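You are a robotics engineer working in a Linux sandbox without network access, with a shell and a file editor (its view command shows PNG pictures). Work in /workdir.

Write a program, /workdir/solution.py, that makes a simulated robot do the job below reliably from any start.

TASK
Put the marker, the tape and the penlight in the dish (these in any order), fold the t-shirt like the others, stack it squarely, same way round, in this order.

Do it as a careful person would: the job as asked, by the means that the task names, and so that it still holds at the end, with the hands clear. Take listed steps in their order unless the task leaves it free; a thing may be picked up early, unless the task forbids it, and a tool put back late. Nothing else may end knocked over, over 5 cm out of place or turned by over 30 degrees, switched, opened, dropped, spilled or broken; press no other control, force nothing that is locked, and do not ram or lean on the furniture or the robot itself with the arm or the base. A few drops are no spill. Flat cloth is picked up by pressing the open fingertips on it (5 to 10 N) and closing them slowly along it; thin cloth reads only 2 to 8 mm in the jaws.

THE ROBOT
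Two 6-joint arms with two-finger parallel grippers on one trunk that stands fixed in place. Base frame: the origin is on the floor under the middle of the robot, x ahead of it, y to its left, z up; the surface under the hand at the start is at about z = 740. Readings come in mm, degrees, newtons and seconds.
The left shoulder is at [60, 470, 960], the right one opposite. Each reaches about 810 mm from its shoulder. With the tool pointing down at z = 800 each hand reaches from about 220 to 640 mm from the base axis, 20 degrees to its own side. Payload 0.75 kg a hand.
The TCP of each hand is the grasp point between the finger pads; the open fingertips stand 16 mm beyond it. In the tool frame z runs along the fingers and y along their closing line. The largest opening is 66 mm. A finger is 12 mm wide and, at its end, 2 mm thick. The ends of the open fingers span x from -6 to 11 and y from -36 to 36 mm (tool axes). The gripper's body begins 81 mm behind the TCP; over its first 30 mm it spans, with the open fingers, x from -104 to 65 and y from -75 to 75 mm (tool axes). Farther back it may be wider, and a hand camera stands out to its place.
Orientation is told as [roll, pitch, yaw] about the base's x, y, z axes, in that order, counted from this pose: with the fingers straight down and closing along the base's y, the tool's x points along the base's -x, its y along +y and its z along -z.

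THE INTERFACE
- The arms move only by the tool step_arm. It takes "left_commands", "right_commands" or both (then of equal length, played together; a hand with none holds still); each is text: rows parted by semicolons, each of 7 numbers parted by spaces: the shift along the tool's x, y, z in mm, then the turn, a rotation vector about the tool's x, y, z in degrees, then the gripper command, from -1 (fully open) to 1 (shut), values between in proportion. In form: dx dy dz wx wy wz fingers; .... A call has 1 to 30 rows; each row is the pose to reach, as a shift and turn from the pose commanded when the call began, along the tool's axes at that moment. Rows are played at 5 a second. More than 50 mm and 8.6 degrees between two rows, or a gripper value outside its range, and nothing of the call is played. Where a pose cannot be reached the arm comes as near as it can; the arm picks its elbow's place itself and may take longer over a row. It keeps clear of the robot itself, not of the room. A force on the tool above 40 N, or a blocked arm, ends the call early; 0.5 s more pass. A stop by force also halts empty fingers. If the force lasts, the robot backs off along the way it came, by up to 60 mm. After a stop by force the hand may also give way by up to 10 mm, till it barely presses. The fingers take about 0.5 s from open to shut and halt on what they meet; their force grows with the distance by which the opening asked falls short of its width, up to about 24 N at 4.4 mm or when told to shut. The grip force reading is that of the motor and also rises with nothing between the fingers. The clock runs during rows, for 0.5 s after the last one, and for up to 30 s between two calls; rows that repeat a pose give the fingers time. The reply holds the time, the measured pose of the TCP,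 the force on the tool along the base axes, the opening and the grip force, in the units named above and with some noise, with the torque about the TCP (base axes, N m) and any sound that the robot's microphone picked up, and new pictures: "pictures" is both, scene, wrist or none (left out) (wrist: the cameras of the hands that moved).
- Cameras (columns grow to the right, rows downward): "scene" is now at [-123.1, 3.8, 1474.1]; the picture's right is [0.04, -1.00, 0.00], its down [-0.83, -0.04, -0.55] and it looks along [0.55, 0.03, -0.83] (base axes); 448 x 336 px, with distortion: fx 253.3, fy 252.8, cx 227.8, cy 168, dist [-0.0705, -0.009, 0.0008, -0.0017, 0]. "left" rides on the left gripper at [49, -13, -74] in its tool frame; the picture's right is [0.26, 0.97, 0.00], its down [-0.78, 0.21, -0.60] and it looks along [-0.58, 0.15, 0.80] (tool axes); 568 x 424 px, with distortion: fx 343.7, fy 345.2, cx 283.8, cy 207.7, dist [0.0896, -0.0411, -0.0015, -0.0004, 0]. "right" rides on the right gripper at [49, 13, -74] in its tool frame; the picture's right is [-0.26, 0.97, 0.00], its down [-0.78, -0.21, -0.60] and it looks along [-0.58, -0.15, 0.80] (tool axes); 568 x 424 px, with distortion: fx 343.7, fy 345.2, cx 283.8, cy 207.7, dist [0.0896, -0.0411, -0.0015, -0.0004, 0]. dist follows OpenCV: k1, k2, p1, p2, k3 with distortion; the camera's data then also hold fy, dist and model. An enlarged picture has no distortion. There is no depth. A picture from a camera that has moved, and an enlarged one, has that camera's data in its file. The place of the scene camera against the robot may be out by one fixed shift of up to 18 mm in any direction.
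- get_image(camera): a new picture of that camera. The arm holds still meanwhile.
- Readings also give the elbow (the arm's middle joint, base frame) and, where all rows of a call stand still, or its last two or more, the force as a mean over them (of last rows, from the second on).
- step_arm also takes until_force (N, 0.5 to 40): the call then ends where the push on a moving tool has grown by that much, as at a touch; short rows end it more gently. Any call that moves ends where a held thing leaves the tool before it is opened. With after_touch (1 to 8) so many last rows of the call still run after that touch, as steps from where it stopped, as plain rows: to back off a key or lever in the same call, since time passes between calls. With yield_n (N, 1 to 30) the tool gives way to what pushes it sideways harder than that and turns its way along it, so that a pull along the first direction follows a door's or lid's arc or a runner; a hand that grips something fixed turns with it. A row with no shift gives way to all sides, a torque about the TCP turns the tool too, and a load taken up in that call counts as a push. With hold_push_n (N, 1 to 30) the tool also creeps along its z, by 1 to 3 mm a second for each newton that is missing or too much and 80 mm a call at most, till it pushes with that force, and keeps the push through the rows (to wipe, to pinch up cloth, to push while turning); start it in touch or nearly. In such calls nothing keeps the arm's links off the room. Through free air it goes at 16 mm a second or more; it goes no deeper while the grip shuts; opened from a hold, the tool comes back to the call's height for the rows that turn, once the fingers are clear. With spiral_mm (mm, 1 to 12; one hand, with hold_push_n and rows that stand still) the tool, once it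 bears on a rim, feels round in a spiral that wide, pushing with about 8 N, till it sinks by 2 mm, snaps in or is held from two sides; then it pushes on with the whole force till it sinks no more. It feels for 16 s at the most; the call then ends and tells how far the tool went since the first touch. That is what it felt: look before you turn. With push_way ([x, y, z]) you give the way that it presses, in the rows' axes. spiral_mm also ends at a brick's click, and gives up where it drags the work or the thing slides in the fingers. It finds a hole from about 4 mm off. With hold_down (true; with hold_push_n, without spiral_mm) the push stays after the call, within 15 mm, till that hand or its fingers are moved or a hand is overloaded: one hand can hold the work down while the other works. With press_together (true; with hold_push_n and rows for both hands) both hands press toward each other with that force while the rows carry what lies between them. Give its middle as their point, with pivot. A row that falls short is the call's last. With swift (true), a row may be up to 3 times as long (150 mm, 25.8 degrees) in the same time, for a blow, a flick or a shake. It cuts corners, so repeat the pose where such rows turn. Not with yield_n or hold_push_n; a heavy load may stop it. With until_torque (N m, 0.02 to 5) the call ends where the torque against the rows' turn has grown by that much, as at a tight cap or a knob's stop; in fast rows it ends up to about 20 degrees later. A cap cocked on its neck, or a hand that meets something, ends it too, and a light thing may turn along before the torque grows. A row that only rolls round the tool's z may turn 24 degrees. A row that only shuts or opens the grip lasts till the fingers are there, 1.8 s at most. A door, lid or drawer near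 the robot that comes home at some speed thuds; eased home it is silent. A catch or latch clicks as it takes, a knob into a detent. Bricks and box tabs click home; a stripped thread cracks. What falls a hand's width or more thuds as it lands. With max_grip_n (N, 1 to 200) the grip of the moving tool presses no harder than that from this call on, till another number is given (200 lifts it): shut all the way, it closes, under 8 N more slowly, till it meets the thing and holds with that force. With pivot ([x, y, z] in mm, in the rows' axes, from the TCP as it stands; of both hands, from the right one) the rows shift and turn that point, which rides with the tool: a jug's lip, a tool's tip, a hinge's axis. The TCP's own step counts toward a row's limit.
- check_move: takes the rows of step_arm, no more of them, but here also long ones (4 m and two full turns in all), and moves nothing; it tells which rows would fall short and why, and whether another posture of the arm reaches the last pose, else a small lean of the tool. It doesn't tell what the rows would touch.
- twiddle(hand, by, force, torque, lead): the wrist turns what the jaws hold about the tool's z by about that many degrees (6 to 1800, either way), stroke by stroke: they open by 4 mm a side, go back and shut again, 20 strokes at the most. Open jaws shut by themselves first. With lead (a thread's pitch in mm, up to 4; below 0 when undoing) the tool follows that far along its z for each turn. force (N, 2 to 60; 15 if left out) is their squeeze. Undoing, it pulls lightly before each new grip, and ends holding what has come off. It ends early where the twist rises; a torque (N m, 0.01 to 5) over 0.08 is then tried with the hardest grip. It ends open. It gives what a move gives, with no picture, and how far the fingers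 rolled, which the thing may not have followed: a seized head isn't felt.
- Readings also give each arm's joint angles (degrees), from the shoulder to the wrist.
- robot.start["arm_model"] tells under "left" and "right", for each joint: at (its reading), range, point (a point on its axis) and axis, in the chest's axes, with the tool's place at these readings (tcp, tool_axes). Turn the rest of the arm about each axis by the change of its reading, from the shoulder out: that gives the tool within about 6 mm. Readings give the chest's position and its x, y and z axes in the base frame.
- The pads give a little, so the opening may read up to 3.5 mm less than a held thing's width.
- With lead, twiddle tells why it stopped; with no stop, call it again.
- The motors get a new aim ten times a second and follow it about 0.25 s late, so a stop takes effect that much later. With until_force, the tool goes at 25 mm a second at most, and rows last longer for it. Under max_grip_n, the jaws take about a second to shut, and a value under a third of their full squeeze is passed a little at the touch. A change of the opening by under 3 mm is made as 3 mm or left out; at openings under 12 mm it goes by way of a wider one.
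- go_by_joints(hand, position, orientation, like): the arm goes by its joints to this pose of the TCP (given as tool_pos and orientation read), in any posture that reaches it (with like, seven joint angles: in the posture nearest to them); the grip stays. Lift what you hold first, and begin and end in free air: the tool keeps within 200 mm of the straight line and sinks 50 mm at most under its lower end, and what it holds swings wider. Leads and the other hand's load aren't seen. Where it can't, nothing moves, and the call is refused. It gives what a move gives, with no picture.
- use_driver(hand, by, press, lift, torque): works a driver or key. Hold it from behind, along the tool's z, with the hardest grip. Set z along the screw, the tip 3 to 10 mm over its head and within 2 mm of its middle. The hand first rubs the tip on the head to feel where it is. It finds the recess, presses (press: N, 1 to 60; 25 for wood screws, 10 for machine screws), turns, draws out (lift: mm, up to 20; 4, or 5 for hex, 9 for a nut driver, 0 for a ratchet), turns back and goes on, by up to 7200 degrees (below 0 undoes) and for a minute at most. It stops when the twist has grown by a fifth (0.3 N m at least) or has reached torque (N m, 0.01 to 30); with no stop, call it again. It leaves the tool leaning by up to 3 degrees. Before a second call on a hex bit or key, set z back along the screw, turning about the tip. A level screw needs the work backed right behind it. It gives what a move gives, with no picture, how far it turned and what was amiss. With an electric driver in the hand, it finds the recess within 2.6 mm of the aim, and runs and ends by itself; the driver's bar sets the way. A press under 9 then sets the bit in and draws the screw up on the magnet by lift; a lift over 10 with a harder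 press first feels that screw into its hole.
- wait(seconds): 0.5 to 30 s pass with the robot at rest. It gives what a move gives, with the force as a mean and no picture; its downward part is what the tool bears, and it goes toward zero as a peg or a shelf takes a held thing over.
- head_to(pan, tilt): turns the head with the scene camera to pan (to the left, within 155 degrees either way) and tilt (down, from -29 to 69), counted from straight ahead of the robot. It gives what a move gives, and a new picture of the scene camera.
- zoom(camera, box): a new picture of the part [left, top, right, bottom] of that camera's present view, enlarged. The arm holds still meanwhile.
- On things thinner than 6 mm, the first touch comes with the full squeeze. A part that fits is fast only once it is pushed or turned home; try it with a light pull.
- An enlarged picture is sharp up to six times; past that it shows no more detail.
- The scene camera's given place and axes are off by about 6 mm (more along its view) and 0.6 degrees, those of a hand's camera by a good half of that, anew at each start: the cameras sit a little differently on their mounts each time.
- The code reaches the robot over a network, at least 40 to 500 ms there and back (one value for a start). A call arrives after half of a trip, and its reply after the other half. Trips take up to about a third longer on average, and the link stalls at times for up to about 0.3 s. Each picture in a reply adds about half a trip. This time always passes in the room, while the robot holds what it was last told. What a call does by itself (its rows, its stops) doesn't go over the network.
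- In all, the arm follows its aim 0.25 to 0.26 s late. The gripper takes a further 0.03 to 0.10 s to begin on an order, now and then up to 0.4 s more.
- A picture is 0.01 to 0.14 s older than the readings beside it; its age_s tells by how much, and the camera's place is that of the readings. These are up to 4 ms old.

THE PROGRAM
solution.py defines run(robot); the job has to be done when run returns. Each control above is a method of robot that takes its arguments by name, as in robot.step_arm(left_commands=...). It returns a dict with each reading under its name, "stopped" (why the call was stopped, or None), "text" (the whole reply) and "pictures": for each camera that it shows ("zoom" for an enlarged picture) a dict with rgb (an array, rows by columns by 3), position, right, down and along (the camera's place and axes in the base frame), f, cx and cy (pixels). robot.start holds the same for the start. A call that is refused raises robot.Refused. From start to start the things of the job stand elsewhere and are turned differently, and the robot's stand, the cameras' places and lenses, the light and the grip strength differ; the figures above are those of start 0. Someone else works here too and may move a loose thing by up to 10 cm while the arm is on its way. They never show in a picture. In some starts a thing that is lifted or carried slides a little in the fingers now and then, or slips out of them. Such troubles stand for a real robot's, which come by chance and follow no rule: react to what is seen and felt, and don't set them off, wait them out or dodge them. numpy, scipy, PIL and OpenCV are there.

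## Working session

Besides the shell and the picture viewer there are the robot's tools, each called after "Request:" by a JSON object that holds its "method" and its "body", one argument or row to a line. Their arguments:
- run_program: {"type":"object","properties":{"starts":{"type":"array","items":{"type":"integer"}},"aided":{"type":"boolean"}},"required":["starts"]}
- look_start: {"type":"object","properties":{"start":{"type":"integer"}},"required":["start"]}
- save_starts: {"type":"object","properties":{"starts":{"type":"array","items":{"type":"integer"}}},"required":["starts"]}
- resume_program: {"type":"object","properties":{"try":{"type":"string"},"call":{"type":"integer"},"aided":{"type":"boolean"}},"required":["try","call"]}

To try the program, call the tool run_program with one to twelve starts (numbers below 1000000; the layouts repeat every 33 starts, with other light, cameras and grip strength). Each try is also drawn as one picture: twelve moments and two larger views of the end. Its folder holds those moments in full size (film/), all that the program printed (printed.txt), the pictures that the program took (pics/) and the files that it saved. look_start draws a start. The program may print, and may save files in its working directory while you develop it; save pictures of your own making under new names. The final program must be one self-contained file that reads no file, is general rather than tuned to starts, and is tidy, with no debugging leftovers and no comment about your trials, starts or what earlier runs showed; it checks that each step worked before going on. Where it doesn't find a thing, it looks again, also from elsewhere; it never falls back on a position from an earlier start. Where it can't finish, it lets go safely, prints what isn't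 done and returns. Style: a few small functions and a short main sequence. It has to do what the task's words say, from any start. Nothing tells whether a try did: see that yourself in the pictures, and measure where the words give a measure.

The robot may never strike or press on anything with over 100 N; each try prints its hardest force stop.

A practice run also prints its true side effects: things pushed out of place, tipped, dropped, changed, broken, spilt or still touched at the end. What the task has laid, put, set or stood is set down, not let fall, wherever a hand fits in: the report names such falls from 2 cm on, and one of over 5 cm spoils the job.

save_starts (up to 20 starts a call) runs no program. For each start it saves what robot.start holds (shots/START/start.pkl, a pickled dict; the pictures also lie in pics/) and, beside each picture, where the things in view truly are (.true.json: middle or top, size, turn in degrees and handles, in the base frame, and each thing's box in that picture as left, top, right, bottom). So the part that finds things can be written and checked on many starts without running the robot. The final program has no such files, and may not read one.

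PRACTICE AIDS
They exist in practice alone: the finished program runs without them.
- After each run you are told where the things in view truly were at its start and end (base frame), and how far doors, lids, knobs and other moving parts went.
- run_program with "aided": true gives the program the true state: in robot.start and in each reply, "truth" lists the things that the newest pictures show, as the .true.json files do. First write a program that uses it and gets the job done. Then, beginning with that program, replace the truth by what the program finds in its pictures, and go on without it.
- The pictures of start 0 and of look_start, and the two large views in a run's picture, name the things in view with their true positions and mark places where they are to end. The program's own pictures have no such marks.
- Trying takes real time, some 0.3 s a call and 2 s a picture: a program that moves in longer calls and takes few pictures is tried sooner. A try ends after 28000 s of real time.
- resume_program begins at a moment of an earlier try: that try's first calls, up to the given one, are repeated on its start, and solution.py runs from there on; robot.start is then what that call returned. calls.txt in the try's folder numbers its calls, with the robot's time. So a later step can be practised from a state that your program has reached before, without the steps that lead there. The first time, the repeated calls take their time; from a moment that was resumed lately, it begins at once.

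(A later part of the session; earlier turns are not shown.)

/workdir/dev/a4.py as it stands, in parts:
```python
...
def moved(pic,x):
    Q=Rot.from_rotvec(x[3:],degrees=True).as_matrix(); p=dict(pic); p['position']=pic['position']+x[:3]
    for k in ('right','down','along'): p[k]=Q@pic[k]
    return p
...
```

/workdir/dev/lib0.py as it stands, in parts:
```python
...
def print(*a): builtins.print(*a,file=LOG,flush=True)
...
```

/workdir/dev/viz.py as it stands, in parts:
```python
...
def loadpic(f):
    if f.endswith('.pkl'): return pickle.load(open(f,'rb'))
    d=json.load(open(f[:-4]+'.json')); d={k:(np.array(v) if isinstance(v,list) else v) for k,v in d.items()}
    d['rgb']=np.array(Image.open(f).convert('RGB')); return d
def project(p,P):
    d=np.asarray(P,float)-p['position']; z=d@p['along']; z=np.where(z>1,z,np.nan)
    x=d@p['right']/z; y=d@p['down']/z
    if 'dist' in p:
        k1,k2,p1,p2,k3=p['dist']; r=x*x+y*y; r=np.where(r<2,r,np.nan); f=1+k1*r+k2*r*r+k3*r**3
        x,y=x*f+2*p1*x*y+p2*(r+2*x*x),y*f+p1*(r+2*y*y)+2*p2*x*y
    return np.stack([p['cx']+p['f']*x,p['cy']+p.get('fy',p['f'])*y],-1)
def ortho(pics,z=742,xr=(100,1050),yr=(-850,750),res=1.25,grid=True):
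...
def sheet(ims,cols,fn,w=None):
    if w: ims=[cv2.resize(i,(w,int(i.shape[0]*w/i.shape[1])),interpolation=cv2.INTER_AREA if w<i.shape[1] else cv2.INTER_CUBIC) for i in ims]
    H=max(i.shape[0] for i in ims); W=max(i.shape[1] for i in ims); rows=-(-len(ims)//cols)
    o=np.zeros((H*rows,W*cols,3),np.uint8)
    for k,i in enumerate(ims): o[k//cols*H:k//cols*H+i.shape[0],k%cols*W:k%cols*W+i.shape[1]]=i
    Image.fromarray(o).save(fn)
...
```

View /workdir/dev/out/b.png

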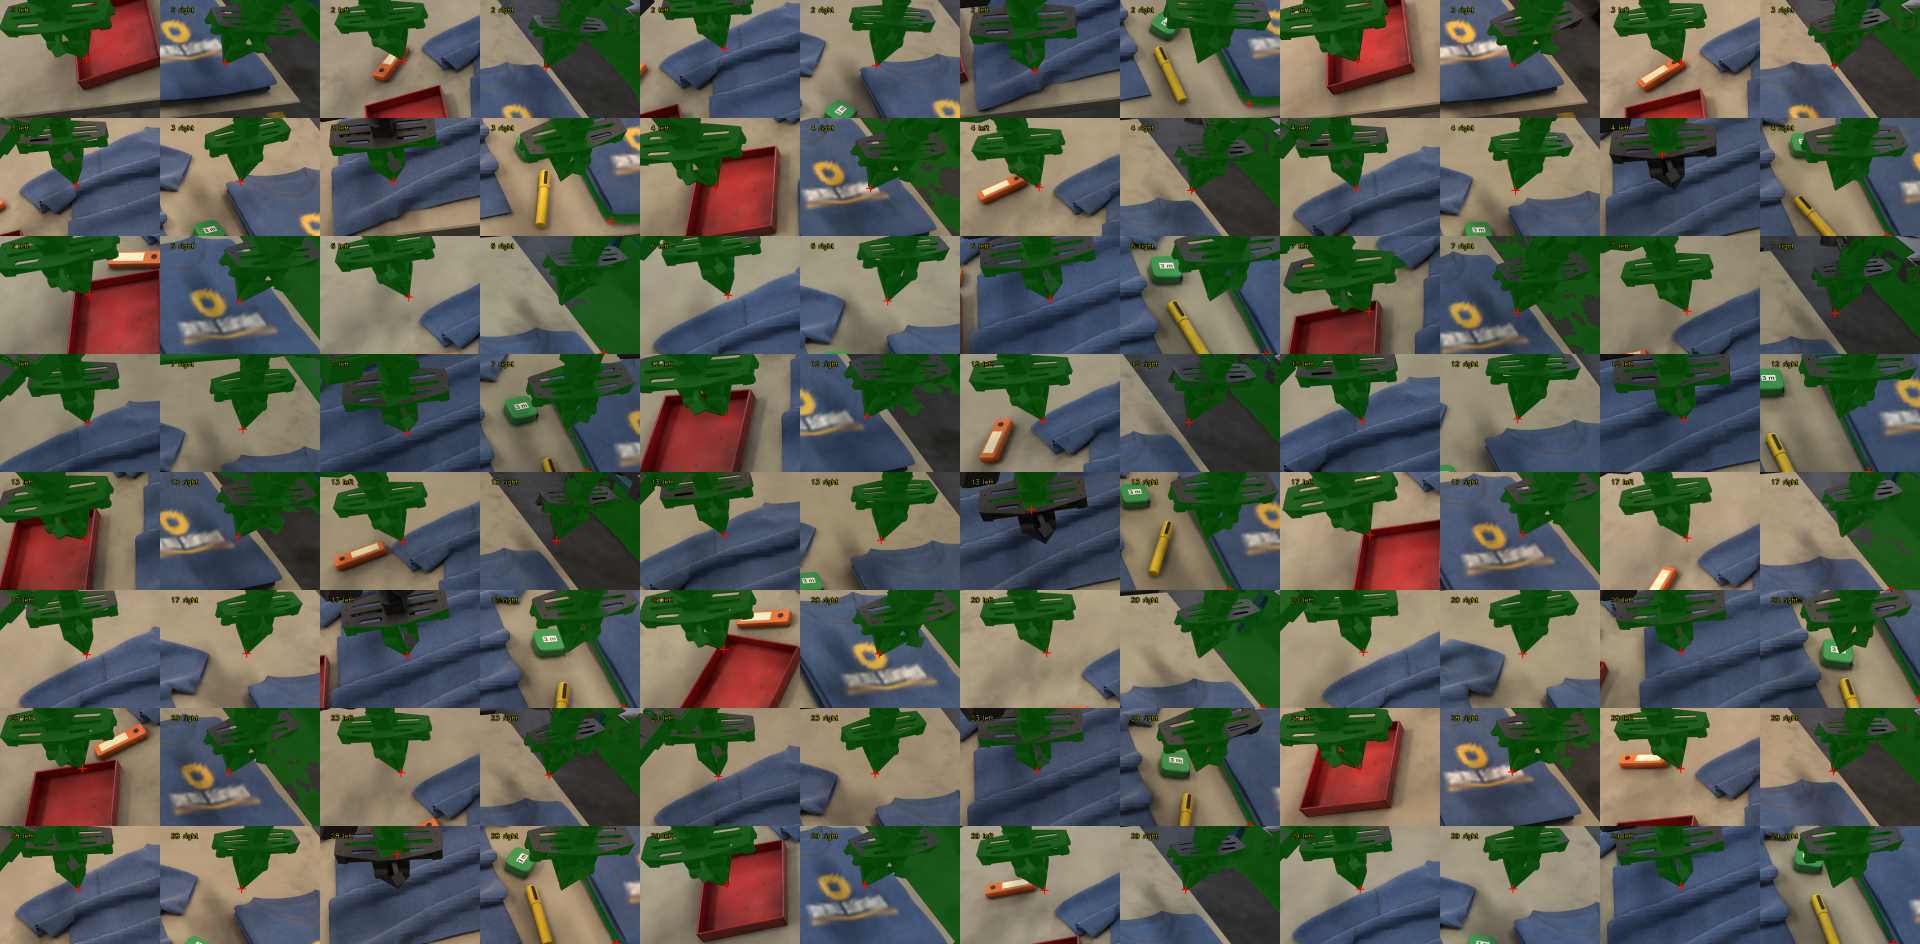

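```bash
cd /workdir/dev; ls ../shots/0 ../shots/0/pics; cat ../shots/0/pics/*scene.true.json | head -c 3000; cat > a5.py <<'E'
from viz import *
from a4 import moved
import collections
S=collections.defaultdict(list)
for s in (2,3,4,6,7,12,13,17,20,23,28,29):
    D=pickle.load(open(f'../runs/012_start{s}/data.pkl','rb')); fx=pickle.load(open(f'out/fix{s}.pkl','rb'))
    T={t['name']:t for t in D['truth'] if 'centre' in t}
    def col(pic,P,r=2):
        q=project(pic,P).astype(int); hsv=cv2.cvtColor(pic['rgb'],cv2.COLOR_RGB2HSV); return np.median(hsv[q[1]-r:q[1]+r+1,q[0]-r:q[0]+r+1].reshape(-1,3),0)
    L,R,M=[moved(D[k],fx) for k in 'LRM']
    def ax(t,d,e=0): a=np.radians(t['yaw']); return np.array(t['centre'])+[d*np.cos(a)-e*np.sin(a),d*np.sin(a)+e*np.cos(a),8]
    S['marker'].append(col(R,ax(T['marker'],0),1)); S['tape'].append(col(R,ax(T['tape'],0,18),1)); S['pen'].append(col(L,ax(T['penlight'],42),1))
    if 'dish' in T: S['dish'].append(col(L,T['dish']['centre']))
    S['table'].append(col(L,[700,480,740])); S['shirt'].append(col(M,[450,0,740])); S['pile'].append(col(R,np.array(T['folded t-shirt']['centre'])+[-120,0,25]))
    S['plat'].append(col(moved(D['scene'],fx),[130,0,833]))
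for k,v in S.items(): print(k,np.min(v,0),np.median(v,0),np.max(v,0))
E
python3 a5.py
```

```text
../shots/0:
pics
start.pkl

../shots/0/pics:
000_left.json
000_left.png
000_left.true.json
000_right.json
000_right.png
000_right.true.json
000_scene.json
000_scene.png
000_scene.true.json
{"time_s": 0.0, "things": [{"name": "marker", "centre": [273.0, -326.0, 751.0], "size": [127.0, 20.0, 22.0], "yaw": -13.0, "tilt": 0, "foot_top_z": [740.0, 762.0], "box": [332, 173, 339, 206]}, {"name": "dish", "top": [314.0, 303.0, 744.0], "size": [132.0, 162.0], "yaw": -106.0}, {"name": "tape", "centre": [431.0, -345.0, 753.0], "size": [57.0, 52.0, 26.0], "yaw": -73.0, "tilt": 0, "foot_top_z": [740.0, 766.0], "box": [321, 143, 343, 160]}, {"name": "penlight", "centre": [623.0, 333.0, 749.0], "size": [96.0, 30.0, 19.0], "yaw": 114.0, "tilt": 0, "foot_top_z": [740.0, 759.0], "box": [141, 104, 166, 117]}, {"name": "work t-shirt", "centre": [490.0, -58.0, 750.0], "corners": [[560.0, 289.0, 745.0], [181.0, 175.0, 750.0], [252.0, -292.0, 742.0], [679.0, -398.0, 744.0]], "top_z": 784.0, "own_corners": [[252.0, -292.0, 742.0], [181.0, 175.0, 750.0], [569.0, 280.0, 747.0], [679.0, -398.0, 744.0]], "lies_open": 0.73, "neck": [723.0, -59.0, 742.0], "box": [160, 94, 337, 202]}, {"name": "dish", "centre": [314.0, 303.0, 755.0], "size": [140.0, 170.0, 30.0], "yaw": -106.0, "tilt": 0, "foot_top_z": [740.0, 770.0], "box": [112, 147, 173, 200]}]}marker [ 21. 164. 183.] [ 23.  188.  216.5] [ 24. 204. 248.]
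tape [ 59.  74. 133.] [ 61.5 123.  152. ] [ 67. 141. 167.]
pen [  9. 166. 111.] [ 10. 173. 231.] [ 11. 180. 255.]
table [ 16.  47. 156.] [ 18.5  65.5 175.5] [ 22.  78. 195.]
shirt [108.  75.  84.] [109.5  98.  103.5] [112. 112. 117.]
pile [108.  90.  77.] [109.  102.  104.5] [110. 118. 117.]
plat [11.  3. 81.] [15.5 26.5 91. ] [ 75.  40. 102.]
dish [  0. 180. 171.] [  1.  186.5 188. ] [  1. 191. 220.]
```

```bash
cd /workdir/dev; cat > a6.py <<'E'
from viz import *
def things(s):
    T={}
    for f in glob.glob(f'../shots/{s}/pics/*.true.json'):
        for t in json.load(open(f))['things']:
            if 'centre' in t: T.setdefault(t['name'],t)
    return T
def poly(t,dy=0): return cv2.boxPoints(((t['centre'][0],t['centre'][1]+dy),tuple(t['size'][:2]),t['yaw']))
def gap(a,b):
    d=[-cv2.pointPolygonTest(q,(float(x),float(y)),True) for p,q in ((a,b),(b,a)) for x,y in p]; return min(d)
for s in range(33):
    T=things(s)
    if 'dish' not in T or 'penlight' not in T: print(s,'missing',list(T)); continue
    d,p=T['dish'],T['penlight']; oy=T['work t-shirt']['centre'][1]+58 if 'work t-shirt' in T else 0
    dy=400+oy-d['centre'][1]
    a=np.radians(p['yaw']); f=[np.array(p['centre'][:2])+sg*25*np.array([-np.sin(a),np.cos(a)]) for sg in (-1,1)]
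    fg=lambda D:min(-cv2.pointPolygonTest(D,tuple(map(float,q)),True) for q in f)
    print(s,d['centre'][:2],d['yaw'],p['centre'][:2],p['yaw'],'gap %.0f sweep %.0f | finger before %.0f after %.0f'%(gap(poly(d),poly(p)),min(gap(poly(d,y),poly(p)) for y in np.linspace(0,dy,10)),fg(poly(d)),fg(poly(d,dy))),'dy',dy, T['marker']['centre'][:2] if 'marker' in T else None)
E
python3 a6.py
cat > a7.py <<'E'
from viz import *
from a4 import moved
COL={'dish':(-8,5,120),'penlight':(6,15,120),'marker':(18,32,125),'tape':(45,85,60),'cloth':(98,125,45)}
H={'dish':30,'penlight':19,'marker':20,'tape':26}
def mask(rgb,n):
    hsv=cv2.cvtColor(cv2.GaussianBlur(rgb,(0,0),.8),cv2.COLOR_RGB2HSV).astype(int); a,b,s=COL[n]
    m=(((hsv[...,0]-a)%180<=b-a)&(hsv[...,1]>=s)&(hsv[...,2]>35)).astype(np.uint8)
    return cv2.morphologyEx(m,cv2.MORPH_OPEN,np.ones((3,3),np.uint8))
def back(p,q,z):
    K=np.array([[p['f'],0,p['cx']],[0,p.get('fy',p['f']),p['cy']],[0,0,1.]])
    n=cv2.undistortPoints(np.array(q,float).reshape(-1,1,2),K,np.array(p.get('dist',np.zeros(5)),float))[:,0]
    r=n[:,:1]*p['right']+n[:,1:]*p['down']+p['along']
    return (p['position']+r*((z-p['position'][2])/r[:,2:]))[:,:2].astype(np.float32)
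def foot(p,n):
    out=[]
    for c in cv2.findContours(mask(p['rgb'],n),cv2.RETR_EXTERNAL,cv2.CHAIN_APPROX_SIMPLE)[0]:
        if cv2.contourArea(c)<40: continue
        a,I=cv2.intersectConvexConvex(*[cv2.convexHull(back(p,c,z)) for z in (740+H[n]*.12,740+H[n]*.88)])
        if a>200: out.append(cv2.minAreaRect(I))
    return out
for s in (2,3,4,6,7,12,13,17,20,23,28,29):
    D=pickle.load(open(f'../runs/012_start{s}/data.pkl','rb')); fx=pickle.load(open(f'out/fix{s}.pkl','rb'))
    T={t['name']:t for t in D['truth'] if 'centre' in t}
    def rep(pic,n):
        F=foot(pic,n); t=T[n]
        if not F: return 'none'
        c,(a,b),an=min(F,key=lambda r:np.hypot(*(np.array(r[0])-t['centre'][:2])))
        e=(an-t['yaw']+45)%180-45
        if e>45: a,b,e=b,a,e-90
        return '(%3.0f,%3.0f) %3.0fx%3.0f %3.0f°'%(*(np.array(c)-t['centre'][:2]),a,b,e)
    for n,k in (('marker','R'),('tape','R'),('penlight','L'),('dish','L')):
        if n in T: print(s,n[:4],rep(moved(D[k],fx),n),'|',*[rep(w[4],n) for w in D['wrist'] if w[0]==n])
E
python3 a7.py
```

```text
0 [314.0, 303.0] -106.0 [623.0, 333.0] 114.0 gap 176 sweep 175 | finger before 187 after 211 dy 97.0 [273.0, -326.0]
1 [308.0, 309.0] -91.0 [543.0, 386.0] -2.0 gap 100 sweep 100 | finger before 148 after 150 dy 91.0 [333.0, -344.0]
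2 missing ['marker', 'tape', 'penlight', 'work t-shirt']
3 [417.0, 321.0] -78.0 [583.0, 362.0] -50.0 gap 50 sweep 34 | finger before 64 after 49 dy 79.0 [372.0, -355.0]
4 [358.0, 297.0] -87.0 [615.0, 398.0] -59.0 gap 151 sweep 136 | finger before 155 after 149 dy 103.0 [333.0, -336.0]
5 [315.0, 272.0] -83.0 [568.0, 382.0] -2.0 gap 130 sweep 114 | finger before 176 after 160 dy 128.0 [279.0, -356.0]
6 [311.0, 273.0] -85.0 [440.0, 259.0] -96.0 gap 18 sweep 18 | finger before 18 after 77 dy 127.0 [342.0, -344.0]
7 [297.0, 370.0] -84.0 [487.0, 429.0] 98.0 gap 94 sweep 85 | finger before 85 after 77 dy 80.0 [269.0, -334.0]
8 [356.0, 277.0] -100.0 [559.0, 372.0] -119.0 gap 71 sweep 71 | finger before 100 after 96 dy 123.0 [296.0, -342.0]
9 [313.0, 294.0] -98.0 [603.0, 339.0] 177.0 gap 148 sweep 148 | finger before 198 after 208 dy 106.0 [306.0, -332.0]
10 [308.0, 309.0] -90.0 [507.0, 360.0] 9.0 gap 64 sweep 64 | finger before 110 after 110 dy 91.0 [321.0, -360.0]
11 [323.0, 278.0] -99.0 [519.0, 427.0] 70.0 gap 88 sweep 71 | finger before 128 after 80 dy 122.0 [270.0, -320.0]
12 [337.0, 365.0] -93.0 [568.0, 401.0] -8.0 gap 95 sweep 95 | finger before 142 after 146 dy 85.0 [317.0, -276.0]
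13 [349.0, 380.0] -87.0 [579.0, 400.0] 112.0 gap 116 sweep 112 | finger before 122 after 118 dy 70.0 [394.0, -311.0]
14 [316.0, 352.0] -84.0 [496.0, 457.0] -42.0 gap 74 sweep 51 | finger before 86 after 76 dy 98.0 [282.0, -307.0]
15 [296.0, 277.0] -100.0 [509.0, 339.0] -90.0 gap 102 sweep 102 | finger before 92 after 111 dy 123.0 [311.0, -334.0]
16 [302.0, 384.0] -99.0 [468.0, 417.0] -98.0 gap 59 sweep 59 | finger before 49 after 59 dy 66.0 [287.0, -315.0]
17 [301.0, 266.0] -88.0 [484.0, 359.0] 162.0 gap 54 sweep 46 | finger before 93 after 88 dy 134.0 [270.0, -336.0]
18 [346.0, 349.0] -96.0 [560.0, 404.0] 80.0 gap 104 sweep 104 | finger before 98 after 108 dy 101.0 [337.0, -314.0]
19 [347.0, 307.0] -87.0 [519.0, 437.0] 56.0 gap 57 sweep 48 | finger before 99 after 69 dy 93.0 [424.0, -338.0]
20 [302.0, 288.0] -109.0 [442.0, 269.0] -94.0 gap 27 sweep 27 | finger before 29 after 50 dy 62.0 [279.0, -379.0]
21 [324.0, 351.0] -91.0 [521.0, 339.0] 162.0 gap 62 sweep 62 | finger before 105 after 106 dy 49.0 [312.0, -365.0]
22 [349.0, 351.0] -102.0 [512.0, 366.0] -100.0 gap 56 sweep 56 | finger before 46 after 67 dy 99.0 [380.0, -272.0]
23 [292.0, 337.0] -87.0 [433.0, 276.0] -62.0 gap 19 sweep 17 | finger before 31 after 77 dy 63.0 [297.0, -334.0]
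24 [309.0, 366.0] -91.0 [492.0, 413.0] -72.0 gap 70 sweep 68 | finger before 74 after 75 dy 84.0 [272.0, -314.0]
25 [303.0, 329.0] -79.0 [563.0, 376.0] 133.0 gap 141 sweep 127 | finger before 158 after 145 dy 71.0 [290.0, -348.0]
26 [303.0, 278.0] -97.0 [481.0, 327.0] -32.0 gap 37 sweep 37 | finger before 75 after 90 dy 122.0 [328.0, -330.0]
27 [350.0, 395.0] -97.0 [548.0, 397.0] -135.0 gap 70 sweep 70 | finger before 92 after 98 dy 55.0 [333.0, -275.0]
28 [384.0, 344.0] -91.0 [647.0, 404.0] 83.0 gap 157 sweep 157 | finger before 152 after 153 dy 56.0 [353.0, -338.0]
29 [368.0, 297.0] -85.0 [623.0, 391.0] 97.0 gap 162 sweep 152 | finger before 152 after 143 dy 103.0 [322.0, -353.0]
30 [372.0, 361.0] -88.0 [582.0, 442.0] -80.0 gap 112 sweep 103 | finger before 103 after 100 dy 89.0 [314.0, -325.0]
31 [316.0, 268.0] -87.0 [506.0, 422.0] 139.0 gap 116 sweep 61 | finger before 111 after 89 dy 132.0 [343.0, -342.0]
32 [347.0, 354.0] -94.0 [563.0, 443.0] 156.0 gap 82 sweep 76 | finger before 116 after 122 dy 96.0 [324.0, -318.0]
2 mark (  6,  0) 127x 16   1° | (-14, -4)  73x 16   7° (  6, -3)  64x 16   8°
2 tape (  6,  2)  56x 50   0° | (  5,-22)  15x 49 -15° none
2 penl (  6,  4)  95x 30  -1° | ( -2, 10)  93x 30   4° ( -2,  5)  95x 31   4°
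3 mark (  6,  1) 126x 21   1° | ( 25,  2)  61x 16  -7° ( 44,-11)  52x 16  -7°
3 tape (  7,  1)  54x 50   0° | ( 11, 32)  64x 56  -4° (  9, 22)  62x 55  -6°
3 penl (  4, -6)  95x 31   1° | (  3, -2)  95x 30   1° (  2, -3)  95x 30   1°
3 dish (  6, -6) 139x170   0° | ( 15, -7) 147x167   0° ( 25, -5) 147x142   1°
4 mark (  5,  1) 128x 15   0° | ( 38, 12)  40x  8   1° (-25, -5)  50x 14  -1°
4 tape (  6,  1)  53x 49   0° | ( -8,  5)  59x 55  -1° ( -8,  5)  59x 55  -1°
4 penl (  3, -1)  97x 31   1° | (  0,  2)  92x 30   3° ( -1, -0)  93x 30   3°
4 dish (  4, -1) 139x169  -0° | (  4, -1) 142x171   3° ( 14, -1) 143x148   2°
6 mark (  5,  3) 127x 14   1° | (-28, -4)  52x 13  -3° ( -8, -0)  51x 13  -3°
6 tape (  7,  2)  56x 52  -0° | (  7,  2)  58x 53  -3° (  5,  3)  57x 53  -3°
6 penl (  5,  2)  93x 31   3° | ( -3,  3)  95x 30  -4° ( -2,  1)  96x 31  -4°
6 dish ( 11,  4) 136x168   0° | ( 12,  2) 146x178  -3° ( 19,  3) 148x163  -3°
7 mark ( 10,  3) 116x 17   1° | ( 22, 16)  61x 16  -1° ( 21,  9)  64x 21   1°
7 tape (  6,  3)  56x 54  -2° | ( -2, 21)  62x 55  -0° ( -2, 16)  62x 55  -1°
7 penl (  5,  4)  94x 30  -1° | ( -3, -2)  96x 30  -0° ( -3, -1)  96x 30   0°
7 dish (  9,  5) 140x164  -0° | (  4, -0) 144x170   0° ( 19,  1) 145x143   1°
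12 mark (  6,  3) 127x 16   1° | (-26,  2)  59x 14   1° ( -3,  4)  52x 14   2°
12 tape (  6,  3)  56x 53  -2° | ( -4,  5)  60x 54   1° ( -4,  5)  59x 54   1°
12 penl (  7,  2)  92x 29  -0° | ( -2,  6)  97x 31   3° ( -1,  4)  99x 31   3°
12 dish (  7,  3) 141x170   0° | ( -2,  9) 147x177   4° ( 11,  7) 150x156   4°
13 mark (  4,  2) 127x 23   0° | ( 24,-10)  54x 17   0° ( 39,-18)  38x 17   1°
13 tape (  4,  3)  54x 52  -2° | ( -3,  7)  61x 54   0° ( -3,  6)  61x 55   0°
13 penl (  0,  3)  97x 31  -1° | ( -8,  4)  97x 32  -1° ( -6,  3)  98x 32  -1°
13 dish (  2,  3) 142x170   0° | ( -1,  2) 148x176  -1° ( 11,  2) 151x156  -2°
17 mark (  8,  1) 123x 20   0° | ( 27,-10)  42x 18  -3° ( 38,-14)  47x 21   6°
17 tape (  6,  3)  54x 52  -1° | (  7,  5)  59x 54  -4° (  5,  3)  59x 55  -6°
17 penl (  4,  1)  95x 31  -0° | (  1, -1)  98x 31  -4° (  2,  1) 100x 31  -5°
20 mark (  8,  5) 123x 17   1° | ( 18,  9)  62x 16  -4° ( 25,  5)  62x 17  -1°
20 tape (  5,  4)  53x 53  -1° | (  8, 18)  62x 55  -4° (  5, 12)  60x 55  -5°
20 penl (  4,  0)  94x 29   1° | ( -6,  0) 102x 31   0° ( -6,  1)  99x 31   0°
20 dish (  9,  0) 139x165   0° | ( -9, -7) 149x179   1° ( -2, -3) 162x174   1°
23 mark (  5,  0) 126x 20   0° | ( 25, -4)  55x 16  -9° ( 42,-14)  46x 16 -10°
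23 tape (  6,  1)  52x 51  -2° | ( 18, 28)  67x 58  -6° ( 13, 20)  64x 58 -10°
23 penl (  5, -4)  98x 34   1° | (  3,-10) 101x 31   2° (  1, -6) 100x 31   2°
23 dish ( 12, -3) 141x163   0° | (  8, -7) 149x168   3° ( 19, -4) 157x145   6°
28 mark (  6,  0) 129x 19   0° | ( -3,  0)  67x 15   2° ( 15, -3)  57x 15   2°
28 tape (  6,  0)  54x 50  -1° | ( 11,-17)  19x 52 -15° none
28 penl (  3, -2)  96x 30  -1° | none (-7056,8869) 10136x108  45°
28 dish (  3, -2) 140x170   1° | ( -0, -2) 138x169   5° (  7, -2) 139x153   6°
29 mark (  6,  3) 125x 16   1° | (-18, -2)  52x 14  -4° (  5, -1)  45x 15  -5°
29 tape (  7,  3)  54x 56  -0° | (  9,  3)  60x 55  -4° (  7,  3)  60x 55  -5°
29 penl (  4,  1)  93x 29  -1° | (  0, -4) 101x 32  -2° (  1, -3) 102x 32  -2°
29 dish (  5,  1) 138x171   0° | (  6, -1) 152x183  -1° ( 18,  1) 155x161  -1°
```

```bash
cd /workdir/dev; cat > a8.py <<'E'
from viz import *
from a4 import moved
ims=[]
for s in (3,6):
    D=pickle.load(open(f'../runs/012_start{s}/data.pkl','rb')); fx=pickle.load(open(f'out/fix{s}.pkl','rb'))
    ims.append(ortho([moved(D['M'],fx),moved(D['R'],fx)],z=744,xr=(150,900),yr=(-800,400),res=1.3))
for f in ('010_start0/01_up','010_start0/02_up2','011_start0/01_up','011_start0/02_up2'):
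    try: ims.append(ortho([loadpic('../runs/'+f+'.pkl')],z=744,xr=(150,900),yr=(-800,400),res=1.3))
    except Exception as e: print(e)
sheet(ims[:4],2,'out/b.png')
E
python3 a8.py; ls ../runs/011_start0 ../runs/010_start0
```

```text
[Errno 2] No such file or directory: '../runs/010_start0/02_up2.pkl'
../runs/010_start0:
00_init.pkl
01_up.pkl
02_over.pkl
03_half.pkl
04_flap.pkl
05_dragged.pkl
06_edge.pkl
07_rawmid.pkl
08_rawlaid.pkl
09_end.pkl
calls.txt
film
film.png
log.txt
pics
printed.txt
solution.py

../runs/011_start0:
00_init.pkl
01_up.pkl
02_up2.pkl
03_over.pkl
04_half.pkl
05_flap.pkl
06_rawdrag.pkl
07_dragged.pkl
08_end.pkl
09_end2.pkl
calls.txt
film
film.png
log.txt
pics
printed.txt
solution.py
```

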